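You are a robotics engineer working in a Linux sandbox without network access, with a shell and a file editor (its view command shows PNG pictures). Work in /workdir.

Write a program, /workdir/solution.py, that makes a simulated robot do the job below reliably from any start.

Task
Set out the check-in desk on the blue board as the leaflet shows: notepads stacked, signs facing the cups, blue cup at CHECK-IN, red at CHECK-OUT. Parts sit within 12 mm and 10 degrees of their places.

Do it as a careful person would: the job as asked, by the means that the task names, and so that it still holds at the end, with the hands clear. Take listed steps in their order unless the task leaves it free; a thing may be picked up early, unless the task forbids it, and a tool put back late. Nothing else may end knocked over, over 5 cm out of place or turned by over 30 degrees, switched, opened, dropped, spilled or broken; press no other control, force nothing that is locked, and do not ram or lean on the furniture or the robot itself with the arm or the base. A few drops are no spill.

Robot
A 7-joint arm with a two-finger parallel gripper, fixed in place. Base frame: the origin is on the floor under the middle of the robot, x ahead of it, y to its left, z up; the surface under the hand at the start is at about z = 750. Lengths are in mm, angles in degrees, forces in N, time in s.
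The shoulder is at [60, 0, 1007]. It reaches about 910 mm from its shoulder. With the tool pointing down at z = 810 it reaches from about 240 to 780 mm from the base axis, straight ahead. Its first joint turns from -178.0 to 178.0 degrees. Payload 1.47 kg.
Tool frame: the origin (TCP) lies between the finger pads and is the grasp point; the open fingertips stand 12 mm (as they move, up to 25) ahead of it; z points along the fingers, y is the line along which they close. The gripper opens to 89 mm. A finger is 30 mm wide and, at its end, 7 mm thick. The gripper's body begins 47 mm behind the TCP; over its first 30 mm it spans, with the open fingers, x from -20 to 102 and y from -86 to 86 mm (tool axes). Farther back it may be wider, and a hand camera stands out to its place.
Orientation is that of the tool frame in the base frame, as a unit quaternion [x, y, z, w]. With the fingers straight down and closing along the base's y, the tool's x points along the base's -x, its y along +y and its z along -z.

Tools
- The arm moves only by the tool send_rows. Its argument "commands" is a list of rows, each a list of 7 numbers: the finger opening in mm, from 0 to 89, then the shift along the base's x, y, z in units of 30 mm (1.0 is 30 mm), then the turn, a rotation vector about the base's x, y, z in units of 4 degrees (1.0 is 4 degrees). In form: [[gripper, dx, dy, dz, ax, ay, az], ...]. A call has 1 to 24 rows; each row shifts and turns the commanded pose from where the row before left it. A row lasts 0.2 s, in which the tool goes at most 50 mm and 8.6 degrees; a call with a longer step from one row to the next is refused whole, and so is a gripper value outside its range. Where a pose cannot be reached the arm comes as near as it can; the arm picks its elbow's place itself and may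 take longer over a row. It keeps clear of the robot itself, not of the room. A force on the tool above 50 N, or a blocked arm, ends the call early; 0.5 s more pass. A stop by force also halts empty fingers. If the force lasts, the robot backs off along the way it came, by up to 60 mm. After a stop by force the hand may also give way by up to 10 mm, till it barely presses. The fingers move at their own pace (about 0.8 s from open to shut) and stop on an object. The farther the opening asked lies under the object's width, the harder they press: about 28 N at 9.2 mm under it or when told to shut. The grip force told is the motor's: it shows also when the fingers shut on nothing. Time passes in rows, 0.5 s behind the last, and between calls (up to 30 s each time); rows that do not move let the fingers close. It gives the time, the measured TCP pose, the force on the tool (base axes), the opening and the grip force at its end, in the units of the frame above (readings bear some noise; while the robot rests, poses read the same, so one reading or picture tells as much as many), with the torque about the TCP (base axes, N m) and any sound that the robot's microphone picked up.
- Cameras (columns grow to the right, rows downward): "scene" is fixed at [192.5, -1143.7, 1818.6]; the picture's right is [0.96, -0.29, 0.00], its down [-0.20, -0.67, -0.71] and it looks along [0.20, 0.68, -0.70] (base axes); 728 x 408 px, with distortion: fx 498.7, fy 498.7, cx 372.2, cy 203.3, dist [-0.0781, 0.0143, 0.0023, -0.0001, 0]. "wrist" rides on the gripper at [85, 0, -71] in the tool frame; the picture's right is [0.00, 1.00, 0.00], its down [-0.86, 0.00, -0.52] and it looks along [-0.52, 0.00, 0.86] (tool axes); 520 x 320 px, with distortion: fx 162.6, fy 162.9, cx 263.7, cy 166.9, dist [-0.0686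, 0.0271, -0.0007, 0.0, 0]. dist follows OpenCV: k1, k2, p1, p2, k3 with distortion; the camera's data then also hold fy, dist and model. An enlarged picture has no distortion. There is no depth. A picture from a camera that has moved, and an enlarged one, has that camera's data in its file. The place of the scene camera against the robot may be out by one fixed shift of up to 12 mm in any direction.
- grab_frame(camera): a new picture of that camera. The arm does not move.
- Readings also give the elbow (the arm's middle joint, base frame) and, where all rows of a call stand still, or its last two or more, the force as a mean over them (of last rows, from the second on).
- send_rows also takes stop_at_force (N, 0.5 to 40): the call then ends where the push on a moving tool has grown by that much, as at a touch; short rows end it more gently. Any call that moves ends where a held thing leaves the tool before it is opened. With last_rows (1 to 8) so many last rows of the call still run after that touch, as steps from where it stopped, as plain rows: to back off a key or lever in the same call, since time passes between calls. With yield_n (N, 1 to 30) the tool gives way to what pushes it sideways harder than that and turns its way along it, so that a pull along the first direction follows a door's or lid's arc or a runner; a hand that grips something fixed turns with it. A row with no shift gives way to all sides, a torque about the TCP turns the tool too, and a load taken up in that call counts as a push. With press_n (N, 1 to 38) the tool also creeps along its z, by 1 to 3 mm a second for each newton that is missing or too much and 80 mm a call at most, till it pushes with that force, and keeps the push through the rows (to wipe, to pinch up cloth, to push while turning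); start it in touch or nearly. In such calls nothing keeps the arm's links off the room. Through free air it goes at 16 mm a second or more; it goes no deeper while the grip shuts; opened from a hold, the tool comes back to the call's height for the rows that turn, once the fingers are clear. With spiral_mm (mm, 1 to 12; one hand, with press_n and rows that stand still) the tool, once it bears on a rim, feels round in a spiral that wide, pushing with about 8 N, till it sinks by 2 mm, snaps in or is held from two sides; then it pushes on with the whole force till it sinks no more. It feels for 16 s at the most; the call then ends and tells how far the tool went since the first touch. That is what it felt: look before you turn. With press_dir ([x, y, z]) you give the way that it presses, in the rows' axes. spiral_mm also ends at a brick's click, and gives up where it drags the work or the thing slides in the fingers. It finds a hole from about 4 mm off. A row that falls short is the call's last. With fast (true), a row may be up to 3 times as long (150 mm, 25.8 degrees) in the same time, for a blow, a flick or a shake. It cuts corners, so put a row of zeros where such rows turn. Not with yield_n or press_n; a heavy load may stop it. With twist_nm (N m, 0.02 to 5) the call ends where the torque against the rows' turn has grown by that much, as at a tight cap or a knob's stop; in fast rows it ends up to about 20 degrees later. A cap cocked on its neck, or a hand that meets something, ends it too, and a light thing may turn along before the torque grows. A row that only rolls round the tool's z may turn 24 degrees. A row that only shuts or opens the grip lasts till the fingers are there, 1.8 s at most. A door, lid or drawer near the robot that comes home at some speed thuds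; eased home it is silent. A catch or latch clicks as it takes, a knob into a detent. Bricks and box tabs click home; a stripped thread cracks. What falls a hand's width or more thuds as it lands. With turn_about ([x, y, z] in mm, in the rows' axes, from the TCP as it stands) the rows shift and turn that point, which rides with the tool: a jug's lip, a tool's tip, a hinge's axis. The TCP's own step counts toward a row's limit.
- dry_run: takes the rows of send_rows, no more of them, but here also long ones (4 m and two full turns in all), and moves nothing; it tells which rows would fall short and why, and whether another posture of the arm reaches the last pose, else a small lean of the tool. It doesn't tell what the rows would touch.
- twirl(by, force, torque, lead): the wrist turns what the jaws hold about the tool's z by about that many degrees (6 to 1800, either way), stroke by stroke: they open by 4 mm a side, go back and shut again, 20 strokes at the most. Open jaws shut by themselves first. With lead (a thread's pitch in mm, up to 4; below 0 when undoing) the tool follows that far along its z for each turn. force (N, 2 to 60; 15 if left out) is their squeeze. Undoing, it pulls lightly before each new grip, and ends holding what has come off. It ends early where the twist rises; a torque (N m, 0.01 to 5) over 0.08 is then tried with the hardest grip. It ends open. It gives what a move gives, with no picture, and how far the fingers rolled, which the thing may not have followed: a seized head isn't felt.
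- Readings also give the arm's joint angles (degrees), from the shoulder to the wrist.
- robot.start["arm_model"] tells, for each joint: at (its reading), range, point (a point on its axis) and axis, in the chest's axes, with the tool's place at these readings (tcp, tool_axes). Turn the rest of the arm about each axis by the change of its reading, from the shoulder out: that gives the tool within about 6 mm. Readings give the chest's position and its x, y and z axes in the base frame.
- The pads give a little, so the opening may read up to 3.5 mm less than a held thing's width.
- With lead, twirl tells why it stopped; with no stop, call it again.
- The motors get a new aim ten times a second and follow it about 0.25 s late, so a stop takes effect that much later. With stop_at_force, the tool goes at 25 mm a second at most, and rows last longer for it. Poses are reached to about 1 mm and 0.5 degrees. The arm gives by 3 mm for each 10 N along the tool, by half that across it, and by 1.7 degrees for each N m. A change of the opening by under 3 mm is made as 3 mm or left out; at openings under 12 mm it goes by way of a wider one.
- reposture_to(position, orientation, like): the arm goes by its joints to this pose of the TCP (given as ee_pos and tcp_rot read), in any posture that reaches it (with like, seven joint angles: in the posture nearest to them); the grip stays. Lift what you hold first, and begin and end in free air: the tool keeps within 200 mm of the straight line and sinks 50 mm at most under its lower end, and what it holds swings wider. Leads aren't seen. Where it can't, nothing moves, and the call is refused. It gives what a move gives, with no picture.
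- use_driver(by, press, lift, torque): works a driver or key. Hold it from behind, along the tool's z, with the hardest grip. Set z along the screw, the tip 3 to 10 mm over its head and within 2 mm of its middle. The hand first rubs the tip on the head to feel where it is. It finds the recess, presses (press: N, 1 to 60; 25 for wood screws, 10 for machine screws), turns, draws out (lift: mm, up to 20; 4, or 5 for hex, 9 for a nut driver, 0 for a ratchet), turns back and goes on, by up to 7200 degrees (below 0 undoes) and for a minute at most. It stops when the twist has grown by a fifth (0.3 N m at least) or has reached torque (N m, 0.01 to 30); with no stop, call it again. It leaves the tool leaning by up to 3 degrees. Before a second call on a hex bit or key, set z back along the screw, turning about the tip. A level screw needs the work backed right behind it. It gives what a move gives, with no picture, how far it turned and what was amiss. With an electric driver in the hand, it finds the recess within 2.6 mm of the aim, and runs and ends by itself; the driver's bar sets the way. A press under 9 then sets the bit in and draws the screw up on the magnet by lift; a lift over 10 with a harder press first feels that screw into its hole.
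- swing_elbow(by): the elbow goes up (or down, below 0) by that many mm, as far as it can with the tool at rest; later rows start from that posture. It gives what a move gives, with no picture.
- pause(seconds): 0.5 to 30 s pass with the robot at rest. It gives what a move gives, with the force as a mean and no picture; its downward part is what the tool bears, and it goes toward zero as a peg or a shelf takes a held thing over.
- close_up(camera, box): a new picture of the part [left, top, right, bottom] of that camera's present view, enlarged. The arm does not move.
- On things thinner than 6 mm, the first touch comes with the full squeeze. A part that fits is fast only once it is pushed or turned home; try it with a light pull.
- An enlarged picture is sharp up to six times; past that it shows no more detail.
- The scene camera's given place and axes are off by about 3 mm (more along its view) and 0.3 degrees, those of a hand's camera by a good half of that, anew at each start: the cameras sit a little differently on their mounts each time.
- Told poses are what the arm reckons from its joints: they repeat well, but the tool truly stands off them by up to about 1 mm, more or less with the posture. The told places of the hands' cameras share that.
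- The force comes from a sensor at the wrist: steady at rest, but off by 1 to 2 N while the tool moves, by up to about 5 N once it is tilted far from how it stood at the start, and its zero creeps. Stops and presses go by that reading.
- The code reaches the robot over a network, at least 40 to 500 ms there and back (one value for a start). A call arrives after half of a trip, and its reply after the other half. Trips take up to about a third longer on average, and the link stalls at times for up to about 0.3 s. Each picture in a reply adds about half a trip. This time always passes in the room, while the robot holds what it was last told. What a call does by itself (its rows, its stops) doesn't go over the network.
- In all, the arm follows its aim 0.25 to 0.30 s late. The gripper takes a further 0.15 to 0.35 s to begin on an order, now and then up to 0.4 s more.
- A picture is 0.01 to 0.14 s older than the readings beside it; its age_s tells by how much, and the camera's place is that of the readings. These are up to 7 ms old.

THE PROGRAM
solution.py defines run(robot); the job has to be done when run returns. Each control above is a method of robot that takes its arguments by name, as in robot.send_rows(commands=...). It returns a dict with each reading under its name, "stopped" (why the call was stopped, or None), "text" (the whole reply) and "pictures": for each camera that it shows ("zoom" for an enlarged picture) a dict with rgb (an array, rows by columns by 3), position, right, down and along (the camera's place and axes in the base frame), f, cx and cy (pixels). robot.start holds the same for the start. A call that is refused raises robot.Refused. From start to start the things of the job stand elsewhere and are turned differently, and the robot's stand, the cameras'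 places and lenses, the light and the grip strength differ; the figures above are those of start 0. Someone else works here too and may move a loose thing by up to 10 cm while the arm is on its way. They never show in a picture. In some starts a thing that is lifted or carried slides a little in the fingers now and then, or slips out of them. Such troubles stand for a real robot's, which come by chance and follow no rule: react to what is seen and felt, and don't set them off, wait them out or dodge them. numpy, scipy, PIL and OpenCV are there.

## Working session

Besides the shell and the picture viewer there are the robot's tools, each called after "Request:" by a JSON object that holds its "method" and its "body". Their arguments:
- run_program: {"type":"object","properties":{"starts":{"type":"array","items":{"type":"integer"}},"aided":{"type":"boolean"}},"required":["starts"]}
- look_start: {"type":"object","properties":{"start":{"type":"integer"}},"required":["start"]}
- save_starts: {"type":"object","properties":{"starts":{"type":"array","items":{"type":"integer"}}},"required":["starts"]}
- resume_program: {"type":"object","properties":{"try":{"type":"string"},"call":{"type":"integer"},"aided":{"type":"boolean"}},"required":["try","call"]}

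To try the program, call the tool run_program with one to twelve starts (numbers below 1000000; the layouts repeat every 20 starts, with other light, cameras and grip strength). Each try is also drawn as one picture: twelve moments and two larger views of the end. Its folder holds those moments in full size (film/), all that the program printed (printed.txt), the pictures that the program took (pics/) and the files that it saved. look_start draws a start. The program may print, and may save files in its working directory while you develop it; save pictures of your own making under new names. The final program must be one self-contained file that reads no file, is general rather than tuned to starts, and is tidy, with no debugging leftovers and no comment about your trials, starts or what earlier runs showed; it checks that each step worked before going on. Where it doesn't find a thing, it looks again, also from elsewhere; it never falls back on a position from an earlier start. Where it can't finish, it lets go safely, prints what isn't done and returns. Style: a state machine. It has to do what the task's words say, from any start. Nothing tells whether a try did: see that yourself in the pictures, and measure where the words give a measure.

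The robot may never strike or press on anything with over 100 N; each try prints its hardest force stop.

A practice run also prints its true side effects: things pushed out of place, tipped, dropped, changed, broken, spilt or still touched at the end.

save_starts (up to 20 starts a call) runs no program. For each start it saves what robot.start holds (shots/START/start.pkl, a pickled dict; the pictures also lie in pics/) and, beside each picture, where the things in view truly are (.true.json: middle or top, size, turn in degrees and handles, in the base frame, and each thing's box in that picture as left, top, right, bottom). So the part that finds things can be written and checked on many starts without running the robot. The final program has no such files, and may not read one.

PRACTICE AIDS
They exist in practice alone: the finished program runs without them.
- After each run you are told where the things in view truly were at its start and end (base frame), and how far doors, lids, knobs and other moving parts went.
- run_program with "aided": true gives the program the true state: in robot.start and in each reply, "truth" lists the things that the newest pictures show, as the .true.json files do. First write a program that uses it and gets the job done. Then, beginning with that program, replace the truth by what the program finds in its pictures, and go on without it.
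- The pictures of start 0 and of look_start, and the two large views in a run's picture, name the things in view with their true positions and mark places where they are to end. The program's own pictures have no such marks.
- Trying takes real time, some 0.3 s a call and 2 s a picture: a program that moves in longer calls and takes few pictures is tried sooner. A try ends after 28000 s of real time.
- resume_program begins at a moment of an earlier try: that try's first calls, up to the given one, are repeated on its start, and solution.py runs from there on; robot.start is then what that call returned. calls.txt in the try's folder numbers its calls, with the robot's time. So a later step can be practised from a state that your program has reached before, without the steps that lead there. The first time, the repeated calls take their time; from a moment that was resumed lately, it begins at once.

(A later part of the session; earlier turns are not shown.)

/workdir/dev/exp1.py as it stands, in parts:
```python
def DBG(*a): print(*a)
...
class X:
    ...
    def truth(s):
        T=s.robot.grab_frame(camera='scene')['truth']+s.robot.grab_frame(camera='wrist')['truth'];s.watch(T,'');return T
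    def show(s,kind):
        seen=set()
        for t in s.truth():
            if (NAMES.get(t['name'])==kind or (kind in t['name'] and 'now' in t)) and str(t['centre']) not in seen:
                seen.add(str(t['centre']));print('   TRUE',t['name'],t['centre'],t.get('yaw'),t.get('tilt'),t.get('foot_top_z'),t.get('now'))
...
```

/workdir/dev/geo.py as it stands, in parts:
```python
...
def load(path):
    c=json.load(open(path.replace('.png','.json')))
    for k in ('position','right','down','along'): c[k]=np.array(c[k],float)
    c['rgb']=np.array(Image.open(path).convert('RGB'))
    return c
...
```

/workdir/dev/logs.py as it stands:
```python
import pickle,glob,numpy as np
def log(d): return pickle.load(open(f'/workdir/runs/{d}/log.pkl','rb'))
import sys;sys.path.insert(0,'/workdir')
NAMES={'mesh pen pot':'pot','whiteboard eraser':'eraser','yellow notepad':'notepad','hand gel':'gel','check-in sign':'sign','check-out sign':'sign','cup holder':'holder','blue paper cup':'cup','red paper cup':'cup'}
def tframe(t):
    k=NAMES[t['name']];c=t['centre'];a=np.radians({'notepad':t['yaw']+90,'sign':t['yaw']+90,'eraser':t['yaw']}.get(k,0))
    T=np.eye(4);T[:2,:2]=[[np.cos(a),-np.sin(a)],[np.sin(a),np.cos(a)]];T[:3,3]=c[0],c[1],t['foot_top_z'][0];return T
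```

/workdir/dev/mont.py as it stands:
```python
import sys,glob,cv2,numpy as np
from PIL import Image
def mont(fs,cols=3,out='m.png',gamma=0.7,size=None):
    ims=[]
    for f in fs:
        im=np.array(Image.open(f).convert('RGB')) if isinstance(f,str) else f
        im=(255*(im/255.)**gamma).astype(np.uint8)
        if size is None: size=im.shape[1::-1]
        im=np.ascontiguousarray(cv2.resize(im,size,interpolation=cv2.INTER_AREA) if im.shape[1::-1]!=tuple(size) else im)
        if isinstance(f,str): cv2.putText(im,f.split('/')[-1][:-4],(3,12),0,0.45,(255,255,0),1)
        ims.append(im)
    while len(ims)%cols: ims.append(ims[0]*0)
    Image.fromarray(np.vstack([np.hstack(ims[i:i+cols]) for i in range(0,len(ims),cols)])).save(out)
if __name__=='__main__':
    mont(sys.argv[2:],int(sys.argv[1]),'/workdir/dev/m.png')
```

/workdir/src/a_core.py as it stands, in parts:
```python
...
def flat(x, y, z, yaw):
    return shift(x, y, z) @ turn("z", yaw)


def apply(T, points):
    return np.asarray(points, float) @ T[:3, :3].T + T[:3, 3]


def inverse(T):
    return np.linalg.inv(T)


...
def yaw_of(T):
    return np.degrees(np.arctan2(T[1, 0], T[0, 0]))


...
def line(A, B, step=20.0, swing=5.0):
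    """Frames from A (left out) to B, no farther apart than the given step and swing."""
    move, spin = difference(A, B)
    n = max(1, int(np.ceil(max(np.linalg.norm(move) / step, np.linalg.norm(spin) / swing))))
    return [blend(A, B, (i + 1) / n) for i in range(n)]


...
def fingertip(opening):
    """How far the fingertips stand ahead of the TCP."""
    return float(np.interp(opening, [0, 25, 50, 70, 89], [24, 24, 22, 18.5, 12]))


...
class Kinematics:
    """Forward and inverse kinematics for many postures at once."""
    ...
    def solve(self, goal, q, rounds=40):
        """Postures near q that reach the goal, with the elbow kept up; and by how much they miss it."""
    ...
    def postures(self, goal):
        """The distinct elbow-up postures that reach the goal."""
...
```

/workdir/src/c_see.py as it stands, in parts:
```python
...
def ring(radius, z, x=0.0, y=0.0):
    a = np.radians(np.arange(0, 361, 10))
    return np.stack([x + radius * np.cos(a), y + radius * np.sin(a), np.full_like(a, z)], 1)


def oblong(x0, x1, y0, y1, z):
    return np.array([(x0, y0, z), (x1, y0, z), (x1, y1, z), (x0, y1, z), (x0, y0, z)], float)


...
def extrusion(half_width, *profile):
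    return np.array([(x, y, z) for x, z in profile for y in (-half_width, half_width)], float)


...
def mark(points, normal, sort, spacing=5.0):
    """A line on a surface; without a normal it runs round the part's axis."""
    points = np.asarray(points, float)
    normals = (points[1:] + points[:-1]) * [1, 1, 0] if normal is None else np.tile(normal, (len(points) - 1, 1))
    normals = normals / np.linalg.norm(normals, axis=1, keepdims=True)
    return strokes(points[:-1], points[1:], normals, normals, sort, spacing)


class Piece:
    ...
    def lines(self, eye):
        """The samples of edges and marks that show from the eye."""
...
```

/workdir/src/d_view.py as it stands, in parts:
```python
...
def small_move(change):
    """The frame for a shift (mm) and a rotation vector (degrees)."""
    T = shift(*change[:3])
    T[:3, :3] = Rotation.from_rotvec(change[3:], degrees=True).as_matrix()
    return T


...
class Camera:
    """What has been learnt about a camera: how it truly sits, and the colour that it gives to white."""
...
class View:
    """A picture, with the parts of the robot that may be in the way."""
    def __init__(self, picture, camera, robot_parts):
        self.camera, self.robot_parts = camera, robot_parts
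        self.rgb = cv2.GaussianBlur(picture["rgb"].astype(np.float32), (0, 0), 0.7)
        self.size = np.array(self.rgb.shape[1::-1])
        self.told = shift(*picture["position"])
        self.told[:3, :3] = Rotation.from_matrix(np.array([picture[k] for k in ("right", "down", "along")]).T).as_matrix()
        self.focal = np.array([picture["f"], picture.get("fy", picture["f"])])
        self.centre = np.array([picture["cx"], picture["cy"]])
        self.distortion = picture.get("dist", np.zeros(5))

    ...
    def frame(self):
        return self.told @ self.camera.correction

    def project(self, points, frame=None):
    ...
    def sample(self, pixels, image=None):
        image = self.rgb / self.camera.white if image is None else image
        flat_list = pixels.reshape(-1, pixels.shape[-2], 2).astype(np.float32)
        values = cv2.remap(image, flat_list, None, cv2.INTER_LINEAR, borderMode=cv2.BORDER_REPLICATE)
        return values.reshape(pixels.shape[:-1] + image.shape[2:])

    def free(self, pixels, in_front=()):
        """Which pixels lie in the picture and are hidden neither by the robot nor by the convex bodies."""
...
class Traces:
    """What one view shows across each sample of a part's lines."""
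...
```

```bash
cd /workdir && cat >> src/d_view.py <<'E'


def hand_bodies(opening):
    """The fingers and the front of the palm as convex bodies in the tool frame, a little too large."""
    tip, half = fingertip(opening), opening / 2
    knuckle_y = np.interp(opening, [4, 25, 50, 89], [54, 63, 73, 86])
    knuckle_z = np.interp(opening, [4, 25, 50, 89], [-39, -42, -52, -70])
    pad = extrusion(17, (half - 2, tip + 2), (half + 9, tip + 2), (half + 17, tip - 9), (half + 17, tip - 44), (half - 2, tip - 44))
    link = extrusion(14, (half - 2, tip - 40), (half + 24, tip - 34), (knuckle_y + 4, knuckle_z + 4), (knuckle_y + 4, knuckle_z - 20), (0, -55))
    palm = extrusion(27, (-54, -45), (54, -45), (54, -85), (-54, -85))
    return [body[:, [1, 0, 2]] * [1, side, 1] for body, side in ((pad, 1), (pad, -1), (link, 1), (link, -1), (palm, 1))]


def rod(a, b, radius):
    corners = radius * np.array([c for c in itertools.product((-1, 0, 1), repeat=3) if np.abs(c).sum() == 2]) * 0.8
    return np.vstack([a + corners, b + corners])


def best_trial(traces, rates, trials, blur):
    """For each trial move, the share of the lines that it lays on something in the pictures."""
    total = np.zeros(len(trials))
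    for trace, rate in zip(traces, rates):
        offsets = np.arange(-trace.HALF - 1, trace.HALF + 2) * trace.pitch[:, None]
        width = np.maximum(blur * trace.scale, 0.8)[:, None, None]
        table = (trace.strengths[:, None] * np.exp(-0.5 * ((offsets[..., None] - trace.places[:, None]) / width) ** 2)).max(2)
        table = (table * trace.weight[:, None]).astype(np.float32)
        index = ((rate / trace.pitch[:, None]).astype(np.float32) @ trials.T.astype(np.float32) + trace.HALF + 1.5)
        total += np.take_along_axis(table, np.clip(index, 0, 2 * trace.HALF + 2).astype(np.int32), 1).sum(0)
    return total / sum(trace.weight.sum() for trace in traces)


def settle(traces, rates, change, spread, blurs=(2.5, 1.8, 1.2, 1.0, 1.0), known=0.0):
    """Least squares on the nearest edges. Gives the move, and the share of the lines that the pictures show."""
    strengths, places, scale, weight = (np.concatenate([getattr(trace, key) for trace in traces])
                                        for key in ("strengths", "places", "scale", "weight"))
    rates, rows = np.vstack(rates), np.arange(len(scale))
    for blur in blurs:
        width = np.maximum(blur * scale, 0.8)
        fits = strengths * np.exp(-0.5 * ((places - (rates @ change)[:, None]) / width[:, None]) ** 2)
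        nearest = fits.argmax(1)
        trust = fits[rows, nearest] * weight / width ** 2 / 10
        change = np.linalg.solve((rates.T * trust) @ rates + np.diag(spread ** -2.0),
                                 (rates.T * trust) @ places[rows, nearest] - known / spread ** 2)
    return change, fits[rows, nearest] @ weight / weight.sum()


def trace_lines(view, T, lines, reach, in_front=()):
    points = apply(T, lines[:, :3])
    shown = view.free(view.project(points)[None], in_front)[0]
    if shown.sum() < 4:
        return None
    return Traces(view, points[shown], lines[shown, 3:6] @ T[:3, :3].T, lines[shown, 12], lines[shown, 13], reach)


def pose_rates(trace, T):
    """Rates for shifts along and turns about the axes of the frame T."""
    return trace.rates([trace.view.project(apply(T @ small_move(0.1 * unit) @ inverse(T), trace.points)) for unit in np.eye(6)]) * 10


def trial_moves(reach, swing, n=6):
    steps = np.linspace(-1, 1, 2 * n + 1)
    return np.array(list(itertools.product(reach * steps, reach * steps, [0], [0], [0], swing * steps if swing else [0])))
E
cat > src/e_find.py <<'E'


UP = (0, 0, 1)
BOARD_LINES = np.vstack(
    [mark(ring(radius, 0, x, y), UP, BRIGHT_LINE, 9) for x, y, radius in (
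        (113.5, 200, 45.5), (-142.5, 150, 33.5), (-142.5, -150, 33.5), (-142.5, 0, 25.5))]
    + [mark(oblong(x - a, x + a, y - b, y + b, 0), UP, BRIGHT_LINE, 9) for x, y, a, b in (
        (113.5, -200, 74, 30), (-52, 150, 38.25, 107.5), (-52, -150, 38.25, 107.5))]
    + [mark(oblong(-200, 200, -270, 270, 0), UP, STEP, 18)])
MOUNT_PLAY = {"wrist": np.array([2, 2, 2, 0.25, 0.25, 0.25]), "scene": np.array([8, 8, 8, 0.35, 0.35, 0.35])}


def align_board(views, board, reach, swing):
    traces = [trace for trace in (trace_lines(view, board, BOARD_LINES, reach + 5 * swing) for view in views) if trace]
    if not traces:
        return board, 0.0
    trials = trial_moves(reach, swing)
    scores = best_trial(traces, [pose_rates(trace, board) for trace in traces], trials, reach / 6)
    return board @ small_move(trials[scores.argmax()]), scores.max()


def calibrate(views, board, cameras):
    """Fits the board's pose and the cameras' mounts to the printed outlines."""
    apparent, _ = align_board([view for view in views if view.camera is cameras["scene"]], board, 24, 0)
    scene = next(view for view in views if view.camera is cameras["scene"])
    mounts = {"wrist": np.zeros(6), "scene": np.r_[(board - apparent)[:3, 3] @ scene.told[:3, :3], 0, 0, 0]}
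    spread = np.r_[50, 50, 0.01, 0.01, 0.01, 20, MOUNT_PLAY["wrist"], MOUNT_PLAY["scene"]]
    for blurs in ((5, 4, 3, 2), (2.5, 2, 1.5, 1), (1, 1, 1)):
        for name, camera in cameras.items():
            camera.correction = small_move(mounts[name])
        traces = [trace for trace in (trace_lines(view, board, BOARD_LINES, 2 * blurs[0]) for view in views) if trace]
        rates = []
        for trace in traces:
            view = trace.view
            mount = 10 * trace.rates([view.project(trace.points, view.frame @ small_move(0.1 * unit)) for unit in np.eye(6)])
            rates.append(np.hstack([pose_rates(trace, board)] + [mount * (view.camera is cameras[name]) for name in mounts]))
        change, share = settle(traces, rates, np.zeros(18), spread, blurs, np.r_[np.zeros(6), mounts["wrist"], mounts["scene"]])
        board = board @ small_move(change[:6])
        mounts = {"wrist": mounts["wrist"] + change[6:12], "scene": mounts["scene"] + change[12:]}
    for name, camera in cameras.items():
        camera.correction = small_move(mounts[name])
    DBG("  calibrated", board[:3, 3].round(1), round(yaw_of(board), 2), mounts["wrist"].round(2), mounts["scene"].round(2), round(share, 2))
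    return board, share
E
cat > dev/lib.py <<'E'
import sys,glob,os,pickle,time,types,numpy as np,cv2
from logs import log,NAMES,tframe
from mont import mont
np.set_printoptions(suppress=True,linewidth=200)
S=types.ModuleType('S');sys.modules['S']=S;S.DBG=print
for f in sorted(glob.glob('/workdir/src/[a-e]_*.py')): exec(compile(open(f).read(),f,'exec'),S.__dict__)
globals().update({k:v for k,v in S.__dict__.items() if not k.startswith('__')})
RUNS=[os.path.basename(d) for d in sorted(glob.glob('/workdir/runs/01[01]_*'))]
KIN=Kinematics(pickle.load(open('/workdir/shots/0/start.pkl','rb')))
def is_scene(e): return e['pic']['rgb'].shape[1]>600
def mkview(e,cams):
    parts=[apply(e['tool'],b) for b in hand_bodies(e['width'])]
    if is_scene(e):
        q=KIN.postures(e['tool'])
        if len(q): parts+=S.arm_bodies(KIN,q[np.abs(q[:,4]).argmin()]) if hasattr(S,'arm_bodies') else []
    return View(e['pic'],cams['scene' if is_scene(e) else 'wrist'],parts)
def true_board(L):
    b=[t for e in L for t in e['truth'] if t['name']=='desk board'][0]['centre'];return flat(b[0],b[1],756,0)
def newcams(): return {k:Camera(np.eye(4),np.full(3,132,np.float32)) for k in('wrist','scene')}
E
cd dev && python3 - <<'E'
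from lib import *
for d in RUNS:
    L=log(d);cams=newcams();B=true_board(L)@flat(6,-8,0,1.5);t=time.time()
    V=[mkview(e,cams) for e in L[:20] if 'wide' not in e['tag']]
    B,s=align_board([v for v in V if v.camera is cams['wrist']],B,15,3);print(d,true_board(L)[1,3],round(s,2),end='')
    B,s=calibrate(V,B,cams)
print(time.time()-t)
E
```

```text
010_start1 -50.0 0.75  calibrated [445.9 -53.5 756. ] -0.37 [ 2.94  0.15 -1.7   0.08  0.01  0.48] [-0.87  9.21  1.55 -0.25  0.57 -0.21] 0.72
010_start12 -200.0 0.75  calibrated [ 446.6 -200.2  756. ] 0.25 [ 3.36 -0.62 -1.25 -0.09 -0.39 -0.41] [ 4.35  7.93  4.   -0.05  0.16 -0.24] 0.73
010_start19 0.0 0.66  calibrated [446.5  -2.4 756. ] -0.41 [ 2.39  2.09 -3.28 -0.09  0.    0.52] [ 5.08  7.05 -2.45  0.19 -0.11  0.33] 0.71
010_start2 -50.0 0.69  calibrated [445.7 -51.3 756. ] -0.23 [ 3.93  1.45 -0.62  0.05  0.16  0.42] [-1.27 -2.07  3.71  0.24 -0.1   0.43] 0.7
011_start3 -50.0 0.74  calibrated [446.2 -51.  756. ] -0.11 [ 3.53  1.21 -0.27 -0.02 -0.07  0.3 ] [-5.73  3.92  3.04  0.08  0.24  0.1 ] 0.73
011_start32 -200.0 0.7  calibrated [ 448.  -201.3  756. ] 0.09 [ 1.73 -0.85 -1.98  0.18 -0.34 -0.07] [ 4.58 -1.3   4.04 -0.23 -0.23 -0.05] 0.68
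011_start4 -100.0 0.65  calibrated [ 446.2 -101.6  756. ] -0.23 [ 3.63  0.97 -2.29 -0.03 -0.08  0.18] [-1.81  2.3  10.54 -0.28 -0.18  0.3 ] 0.7
011_start5 -100.0 0.78  calibrated [ 446.1 -102.4  756. ] -0.24 [ 3.36 -1.29  0.58 -0.08 -0.16  0.27] [ 1.07  5.91 -3.37  0.06  0.08  0.4 ] 0.73
011_start6 -100.0 0.67  calibrated [ 446.9 -103.5  756. ] -0.38 [ 0.47  0.77 -2.47  0.    0.1   0.12] [ 0.41 -0.72  2.67  0.01  0.18  0.54] 0.74
011_start7 -100.0 0.71  calibrated [ 445.3 -101.7  756. ] -0.12 [ 3.34  1.46 -2.02 -0.01 -0.18  0.22] [5.39 6.8  3.43 0.35 0.24 0.16] 0.67
011_start8 -100.0 0.72  calibrated [ 446.1 -102.5  756. ] -0.23 [ 3.95 -0.28 -2.62  0.02 -0.    0.32] [ 2.12  6.53  3.88 -0.05  0.24  0.3 ] 0.74
011_start9 -100.0 0.69  calibrated [ 446.9 -100.6  756. ] 0.08 [ 1.88 -2.36  1.65  0.05  0.1  -0.01] [9.14 2.59 0.3  0.1  0.08 0.1 ] 0.73
0.482043981552124
```

```bash
cd /workdir/dev && cat > truecal.py <<'E'
from lib import *
OUT={}
for d in RUNS:
    L=log(d);cams=newcams();B=true_board(L);res={}
    for name in ('wrist','scene'):
      V=[mkview(e,cams) for e in L if is_scene(e)==(name=='scene') and (name=='wrist' or 'survey' in e['tag'])]
      m=np.zeros(6);px=np.zeros(2)
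      if name=='scene':
        A,_=align_board(V,B,24,0);m[:3]=(B-A)[:3,3]@V[0].told[:3,:3]
      for blurs in ((4,3,2),(2,1.5,1),(1,1,1)):
        cams[name].correction=small_move(m)
        tr=[t for t in (trace_lines(v,B,BOARD_LINES,2*blurs[0]) for v in V) if t]
        R=[np.hstack([10*t.rates([t.view.project(t.points,t.view.frame@small_move(.1*u)) for u in np.eye(6)]),t.across]) for t in tr]
        ch,sh=settle(tr,R,np.r_[np.zeros(6),px],np.r_[MOUNT_PLAY[name]*2,[2,2] if name=='wrist' else [.001,.001]],blurs,np.r_[m,0,0]);m+=ch[:6];px=ch[6:]
      res[name]=m.copy()
      if name=='wrist': print(d,m.round(2),px.round(2),round(sh,2),end=' | ')
    print(m.round(2));OUT[d]=res
pickle.dump(OUT,open('truecal.pkl','wb'))
E
python3 truecal.py
```

```text
010_start1 [-1.09  0.46 -0.38  0.18 -0.06  0.07] [-0.66 -1.09] 0.52 | [ 0.68  7.85  3.91 -0.2   0.39 -0.52]
010_start12 [ 0.4   0.43  0.67  0.15 -0.04 -0.12] [-0.67 -1.26] 0.56 | [-1.   10.55  4.39  0.02  0.31 -0.06]
010_start19 [-0.26  3.03 -1.84  0.12 -0.12  0.14] [-0.69 -1.23] 0.53 | [ 3.18 12.79  1.46  0.32 -0.04 -0.01]
010_start2 [ 2.98  2.59  0.5   0.36 -0.02  0.14] [-0.59 -1.36] 0.51 | [ 4.15 -0.75  2.82  0.25 -0.28  0.31]
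011_start3 [ 1.63  1.92  0.82  0.18 -0.06  0.19] [-0.66 -1.23] 0.52 | [-4.3   5.38  2.63  0.1   0.21  0.03]
011_start32 [-1.48  0.99 -0.73  0.35 -0.14  0.11] [-0.89 -1.29] 0.44 | [ 6.49  0.12  2.25 -0.23 -0.23  0.03]
011_start4 [ 0.62  1.11 -1.57  0.04 -0.02 -0.01] [-0.74 -1.17] 0.49 | [ 1.07  9.5   9.42 -0.08 -0.28  0.2 ]
011_start5 [-0.44 -0.24  1.75  0.06 -0.06  0.05] [-0.6  -1.02] 0.52 | [ 2.01  6.79 -2.32  0.13 -0.05  0.21]
011_start6 [ 0.18  2.64 -1.67  0.15 -0.26 -0.19] [-0.51 -1.23] 0.5 | [ 5.25  2.93  0.55  0.02 -0.01  0.23]
011_start7 [ 0.29  2.05 -1.19  0.25 -0.14  0.06] [-0.74 -1.32] 0.54 | [ 6.61 12.49  4.13  0.52  0.16  0.09]
011_start8 [ 0.46  0.49 -1.93  0.13  0.01  0.12] [-0.84 -1.05] 0.53 | [ 2.8   5.29  5.51 -0.03  0.11  0.13]
011_start9 [ 2.27 -1.28  2.63  0.2  -0.02  0.05] [-0.7 -1.4] 0.55 | [11.18  5.28 -0.19  0.17  0.04  0.2 ]
```

```bash
cd /workdir/dev && python3 - <<'E'
from lib import *
C=pickle.load(open('truecal.pkl','rb'))
for d in RUNS[:7]:
    L=log(d);cams=newcams();B=true_board(L)
    V=[mkview(e,cams) for e in L if not is_scene(e)]
    m=C[d]['wrist'];px=np.zeros(7)
    for blurs in ((3,2),(2,1.5,1),(1,1,1)):
        cams['wrist'].correction=small_move(m)
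        tr=[t for t in (trace_lines(v,B,BOARD_LINES,2*blurs[0]) for v in V) if t]
        R=[]
        for t in tr:
            w=t.view.focal[0]<170
            R.append(np.hstack([10*t.rates([t.view.project(t.points,t.view.frame@small_move(.1*u)) for u in np.eye(6)]),t.across*w,t.across*(1-w),(((t.pixels-t.view.centre)*t.across).sum(1)/100)[:,None]*[w,1-w],pose_rates(t,B)[:,2:3]]))
        ch,sh=settle(tr,R,np.r_[np.zeros(6),px],np.r_[MOUNT_PLAY['wrist']*2,[2]*7],blurs,np.r_[m,[0]*7]);m+=ch[:6];px=ch[6:]
    print(d,m.round(2),px.round(2),round(sh,2))
E
```

```text
010_start1 [-0.34 -0.22  3.12  0.   -0.05  0.04] [-0.25 -0.64 -0.   -0.36 -0.99 -0.72 -1.21] 0.54
010_start12 [ 1.08  0.35  3.36  0.09 -0.07 -0.12] [-0.42 -0.94 -0.18 -0.82 -0.87 -0.57 -0.65] 0.57
010_start19 [-0.11  1.96  1.94 -0.05 -0.1   0.12] [-0.59 -0.84 -0.49 -0.56 -0.71 -0.54 -2.08] 0.55
010_start2 [ 1.85  1.45  4.87  0.18 -0.    0.16] [-0.95 -0.9  -1.41 -0.78 -0.89 -0.75 -2.14] 0.53
011_start3 [ 1.7   0.46  5.52  0.04 -0.03  0.19] [-0.48 -1.   -0.34 -1.08 -0.9  -0.67 -2.52] 0.54
011_start32 [-2.64 -0.19  3.31  0.29 -0.18  0.11] [-1.4  -1.26 -2.19 -1.63 -0.82 -0.55 -1.92] 0.45
011_start4 [ 0.79 -0.39  3.74 -0.12 -0.03 -0.04] [-0.61 -0.88 -0.69 -0.86 -0.9  -0.7  -2.79] 0.52
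```

```bash
cd /workdir && sed -i 's/self.centre = np.array(\[picture\["cx"\], picture\["cy"\]\])/self.centre = np.array([picture["cx"], picture["cy"]]) - 0.5/' src/d_view.py && cd dev && python3 - <<'E'
from lib import *
C=pickle.load(open('truecal.pkl','rb'))
g=np.array([113.5,200,45.5,-142.5,150,33.5,-142.5,25.5,113.5,-200,74,30,-52,150,38.25,107.5,200,270,0,0])
def lines(g):
    z=g[18]
    return np.vstack([mark(ring(r,z,x,y)[::1],UP,1,99) for x,y,r in (g[:3],g[3:6],g[3:6]*[1,-1,1],(g[6],0,g[7]))]+[mark(oblong(x-a,x+a,y-b,y+b,z)[i:i+2],UP,1,np.linalg.norm(np.diff(oblong(x-a,x+a,y-b,y+b,z)[i:i+2],axis=0))/11.5) for x,y,a,b in (g[8:12],g[12:16],g[12:16]*[1,-1,1,1]) for i in range(4)]+[mark(oblong(-g[16],g[16],-g[17],g[17],g[19])[i:i+2],UP,0,23.7) for i in range(4)])
runs=RUNS[:8];Ls={d:log(d) for d in runs};M={d:C[d]['wrist'].copy() for d in runs};px=np.zeros(3)
for it,blurs in enumerate(((2.5,1.5),(1.5,1),(1,1))):
    tr=[];R=[];base=lines(g);D=[lines(g+.1*u)[:,:3] for u in np.eye(len(g))]
    for k,d in enumerate(runs):
        L=Ls[d];cams=newcams();B=true_board(L);cams['wrist'].correction=small_move(M[d])
        for e in L:
            if is_scene(e) or (e['tag'].startswith('final') and 'wide' in e['tag']): continue
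            v=mkview(e,cams);P=apply(B,base[:,:3]);sh=v.free(v.project(P)[None])[0]
            if sh.sum()<20: continue
            t=Traces(v,P[sh],base[sh,3:6],base[sh,12],base[sh,13],4)
            r=np.zeros((sh.sum(),6*len(runs)+len(g)+3),np.float32)
            r[:,6*k:6*k+6]=10*t.rates([v.project(t.points,v.frame@small_move(.1*u)) for u in np.eye(6)])
            r[:,6*len(runs):-3]=10*t.rates([v.project(apply(B,p[sh])) for p in D]);r[:,-3:-1]=t.across;r[:,-1]=((t.pixels-v.centre)*t.across).sum(1)/100
            t.view=None;tr.append(t);R.append(r)
    n=6*len(runs)
    ch,s=settle(tr,R,np.r_[np.zeros(n+len(g)),px],np.r_[np.tile(MOUNT_PLAY['wrist'],len(runs)),[5]*len(g),1,1,1],blurs,np.r_[np.concatenate([M[d] for d in runs]),np.zeros(len(g)+3)])
    for k,d in enumerate(runs): M[d]+=ch[6*k:6*k+6]
    g+=ch[n:-3];px=ch[-3:];print(g.round(1),px.round(2),round(s,2))
for d in runs: print(M[d].round(2))
E
```

```text
[ 114.6  199.8   45.2 -140.3  149.8   32.2 -140.2   25.   114.6 -200.2   74.    30.1  -50.2  149.9   38.   106.9  199.8  269.7    0.1   -1.5] [-0.06 -0.28 -0.11] 0.67
[ 114.6  199.8   45.2 -140.2  149.9   32.1 -140.1   25.   114.7 -200.2   74.    30.1  -50.2  150.    38.   107.   199.8  269.8    0.    -1.6] [-0.09 -0.29 -0.1 ] 0.66
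[ 114.6  199.8   45.2 -140.2  149.9   32.1 -140.1   25.   114.7 -200.2   74.    30.1  -50.2  150.    38.   107.   199.8  269.8   -0.    -1.7] [-0.09 -0.29 -0.1 ] 0.66
[-1.06 -1.57  0.26 -0.07 -0.04  0.05]
[ 0.79 -1.05  1.3  -0.04 -0.09 -0.13]
[ 0.03  1.36 -1.07 -0.1  -0.11  0.11]
[1.62 1.01 1.23 0.12 0.09 0.18]
[ 1.55  0.18  1.54 -0.06 -0.05  0.21]
[-1.34 -0.66  0.79  0.1  -0.11  0.07]
[ 0.48 -0.25 -0.3  -0.13 -0.01 -0.02]
[-0.83 -2.05  2.63 -0.13 -0.03  0.03]
```

```bash
cd /workdir && python3 - <<'E'
s=open('src/a_core.py').read()
s=s.replace('113.5','115').replace('-142.5','-140').replace('(-52, ','(-50, ')
open('src/a_core.py','w').write(s)
s=open('src/e_find.py').read()
s=s.replace('(113.5, 200, 45.5), (-142.5, 150, 33.5), (-142.5, -150, 33.5), (-142.5, 0, 25.5)','(115, 200, 45), (-140, 150, 32), (-140, -150, 32), (-140, 0, 25)')
s=s.replace('(113.5, -200, 74, 30), (-52, 150, 38.25, 107.5), (-52, -150, 38.25, 107.5)','(115, -200, 74, 30), (-50, 150, 38, 107), (-50, -150, 38, 107)')
s=s.replace('oblong(-200, 200, -270, 270, 0)','oblong(-200, 200, -270, 270, -1.5)')
s=s.replace('np.array([2, 2, 2, 0.25, 0.25, 0.25])','np.array([1.5, 1.5, 1.5, 0.15, 0.15, 0.15])')
open('src/e_find.py','w').write(s)
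s=open('dev/truecal.py').read()
s=s.replace("[2,2] if name=='wrist' else [.001,.001]","[.001,.001]")
open('dev/truecal.py','w').write(s)
E
cd dev; python3 truecal.py >/dev/null; cat >> lib.py <<'E'
def truecams(d,L):
    C=pickle.load(open('/workdir/dev/truecal.pkl','rb'))[d];cams=newcams();B=true_board(L)
    for k in cams:
        cams[k].correction=small_move(C[k])
    ring_=apply(B,[[x,y,-6] for x in np.arange(-200,230,10) for y in(-285,285)]+[[x,y,-6] for y in np.arange(-270,270,10) for x in(-215,220)])
    for k in cams:
        vals=[]
        for e in L[:20]:
            if is_scene(e)==(k=='scene'):
                v=mkview(e,cams);u=v.project(ring_)[None];vals.append(v.sample(u,v.rgb)[v.free(u)])
        cams[k].white=np.median(np.vstack(vals),0).astype(np.float32)
    return cams
def crop(v,T,half,mid,size=320):
    """picture patch round a part, and a function that maps base points into it"""
    c=apply(T,mid);u=v.project(c);s=size/2/(half*v.focal[0]/((c-v.frame[:3,3])@v.frame[:3,2]))
    A=np.array([[s,0,size/2-s*u[0]],[0,s,size/2-s*u[1]]])
    im=cv2.warpAffine(np.clip(v.rgb/v.camera.white*170,0,255),A,(size,size),flags=cv2.INTER_CUBIC)
    return np.clip(im,0,255).astype(np.uint8),lambda P:v.project(P)@A[:,:2].T+A[:,2]
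E
python3 - <<'E'
from lib import *
d='011_start3';L=log(d);cams=truecams(d,L);ims=[]
W={'eraser':[oblong(-69.5,69.5,-26,26,0),oblong(-69.5,69.5,-26,26,38)],'gel':[ring(21,0),ring(21,70),ring(12.5,104)],'holder':[ring(30,0),ring(30,31)],'cup':[ring(34,80),ring(23.5,0)],'pot':[ring(45.5,100),ring(39,0)]}
for name,tags in (('whiteboard eraser',['survey0:tile','hover eraser:zoom','placed CHECK-OUT sign:wide','survey3:tile']),('hand gel',['survey1:tile','hover hand gel:zoom','hover CHECK-OUT holder:wide','survey2:tile']),('cup holder',['hover CHECK-IN holder:zoom','placed CHECK-IN holder:zoom']),('mesh pen pot',['hover pen pot:zoom','placed pen pot:zoom']),('blue paper cup',['survey0:tile','survey3:tile','hover blue cup:zoom','placed red cup:wide'])):
    k=NAMES[name]
    for tag in tags:
        best=None
        for e in L:
            if e['tag']==tag:
                v=mkview(e,cams)
                for t in e['truth']:
                    if t['name']==name:
                        m=np.linalg.norm(v.project(np.array(t['centre']))-v.size/2)
                        if best is None or m<best[0]: best=(m,v,tframe(t))
        if best is None: continue
        im,f=crop(best[1],best[2],85 if k in('eraser','pot') else 65 if k!='holder' else 45,[0,0,{'eraser':20,'holder':15}.get(k,50)],400)
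        for c in W[k]:
            P=np.vstack([np.linspace(a,b,8 if k=='eraser' else 1,endpoint=False) for a,b in zip(c,c[1:])])
            for u in f(apply(best[2],P)): cv2.circle(im,tuple(u.round().astype(int).tolist()),1,(0,255,255),-1)
        ims.append(im)
mont(ims,4,gamma=0.8)
E
```

```text
(no output)
```

View /workdir/dev/m.png

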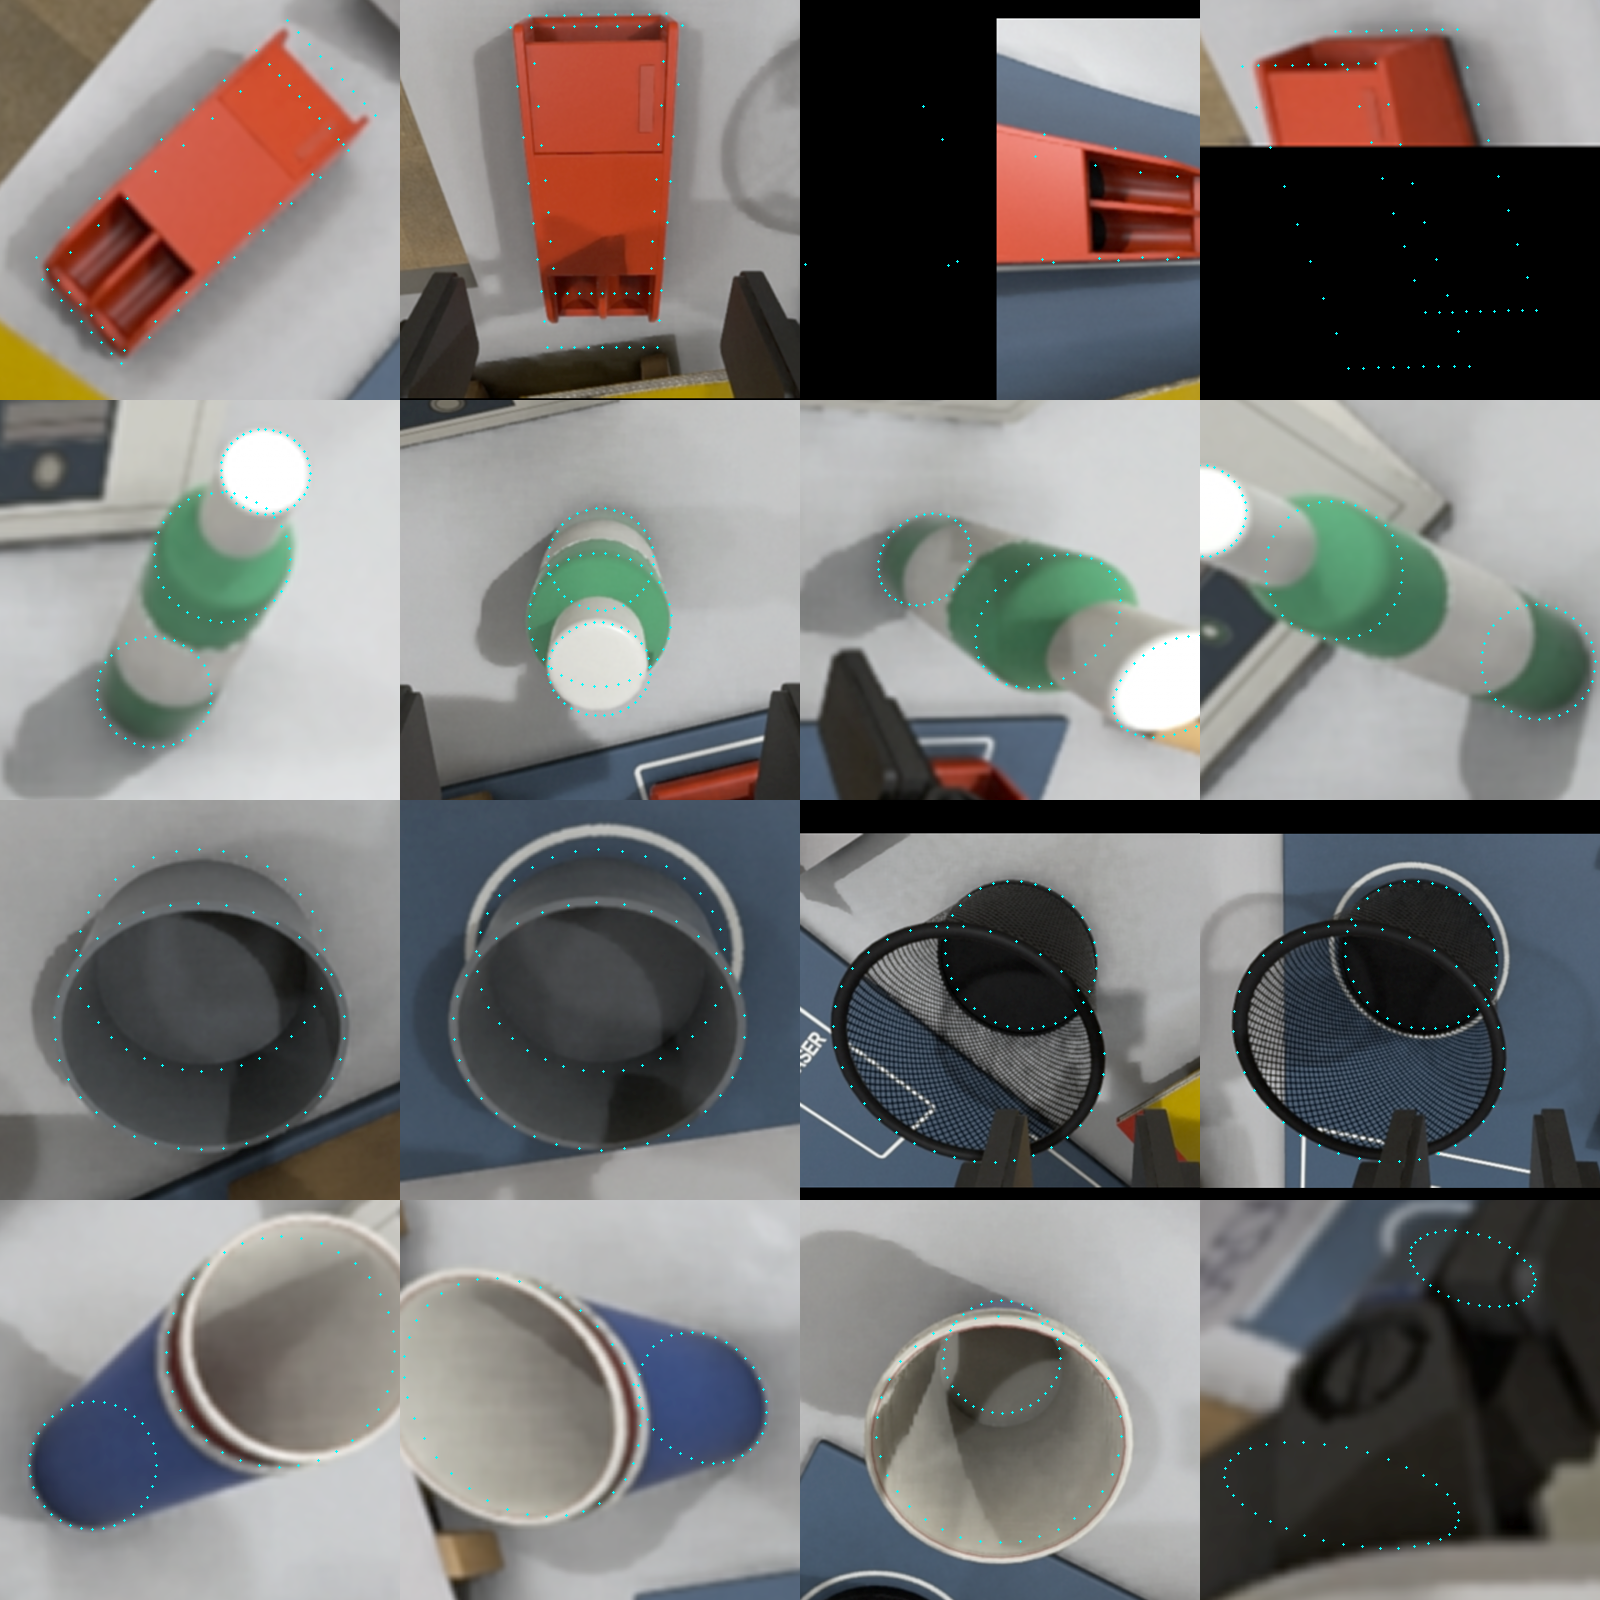

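```bash
cd /workdir/dev && python3 - <<'E'
from lib import *
def avg(name,P,normal,runs,top=6):
    c=[]
    for d in runs:
        L=log(d);cams=truecams(d,L)
        for e in L:
            for t in e['truth']:
                if t['name']==name and t['tilt']<1 and e['tag'][:4]!='held' and not is_scene(e):
                    T=tframe(t);v=mkview(e,cams);Q=apply(T,P[[0,0,-1,-1],[0,-1,-1,0]]);u=v.project(Q)
                    if (v.frame[:3,3]-Q[0])@(T[:3,:3]@normal)<0 or v.free(v.project(apply(T,P[::20,::20]))).mean()<.97: continue
                    c.append((cv2.contourArea(u.astype(np.float32)),v.sample(v.project(apply(T,P)))))
                    c=sorted(c,key=lambda a:-a[0])[:top]
    return np.clip(np.mean([a[1] for a in c],0)*170,0,255).astype(np.uint8)
def grid(a,b,f):
    A,B=np.meshgrid(a,b,indexing='ij');return np.stack(f(A,B),-1)
def ticks(im,x0,s,y0):
    for x in range(-200,201,10): cv2.line(im,(int(abs(x-x0)*s) if (x-x0)*np.sign(-x0)>=0 else -5,0),(int(abs(x-x0)*s) if (x-x0)*np.sign(-x0)>=0 else -5,8 if x%50 else 20),(0,255,255))
    for y in range(-200,201,10): cv2.line(im,(0,int((y0-y)*s)),(8 if y%50 else 20,int((y0-y)*s)),(0,255,255))
    return im
R=RUNS[4:10]
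ims=[ticks(avg('whiteboard eraser',grid(np.arange(48,-10,-.2),np.arange(-88,88,.2),lambda z,x:(x,0*x-26,z)),[0,-1,0],R,3),-88,5,48),
ticks(avg('whiteboard eraser',grid(np.arange(29,-29,-.2),np.arange(-88,88,.2),lambda y,x:(x,y,0*x+38)),[0,0,1],R,3),-88,5,29)]
for n in ('check-in sign','check-out sign'):
    ims.append(ticks(avg(n,grid(np.arange(62,-10.5,-.25),np.arange(110,-110,-.25),lambda s,y:(-33.5+s*.559,y,s*.829)),[-.83,0,.56],R),110,4,62))
mont(ims,2,gamma=.9)
E
```

```text
(no output)
```

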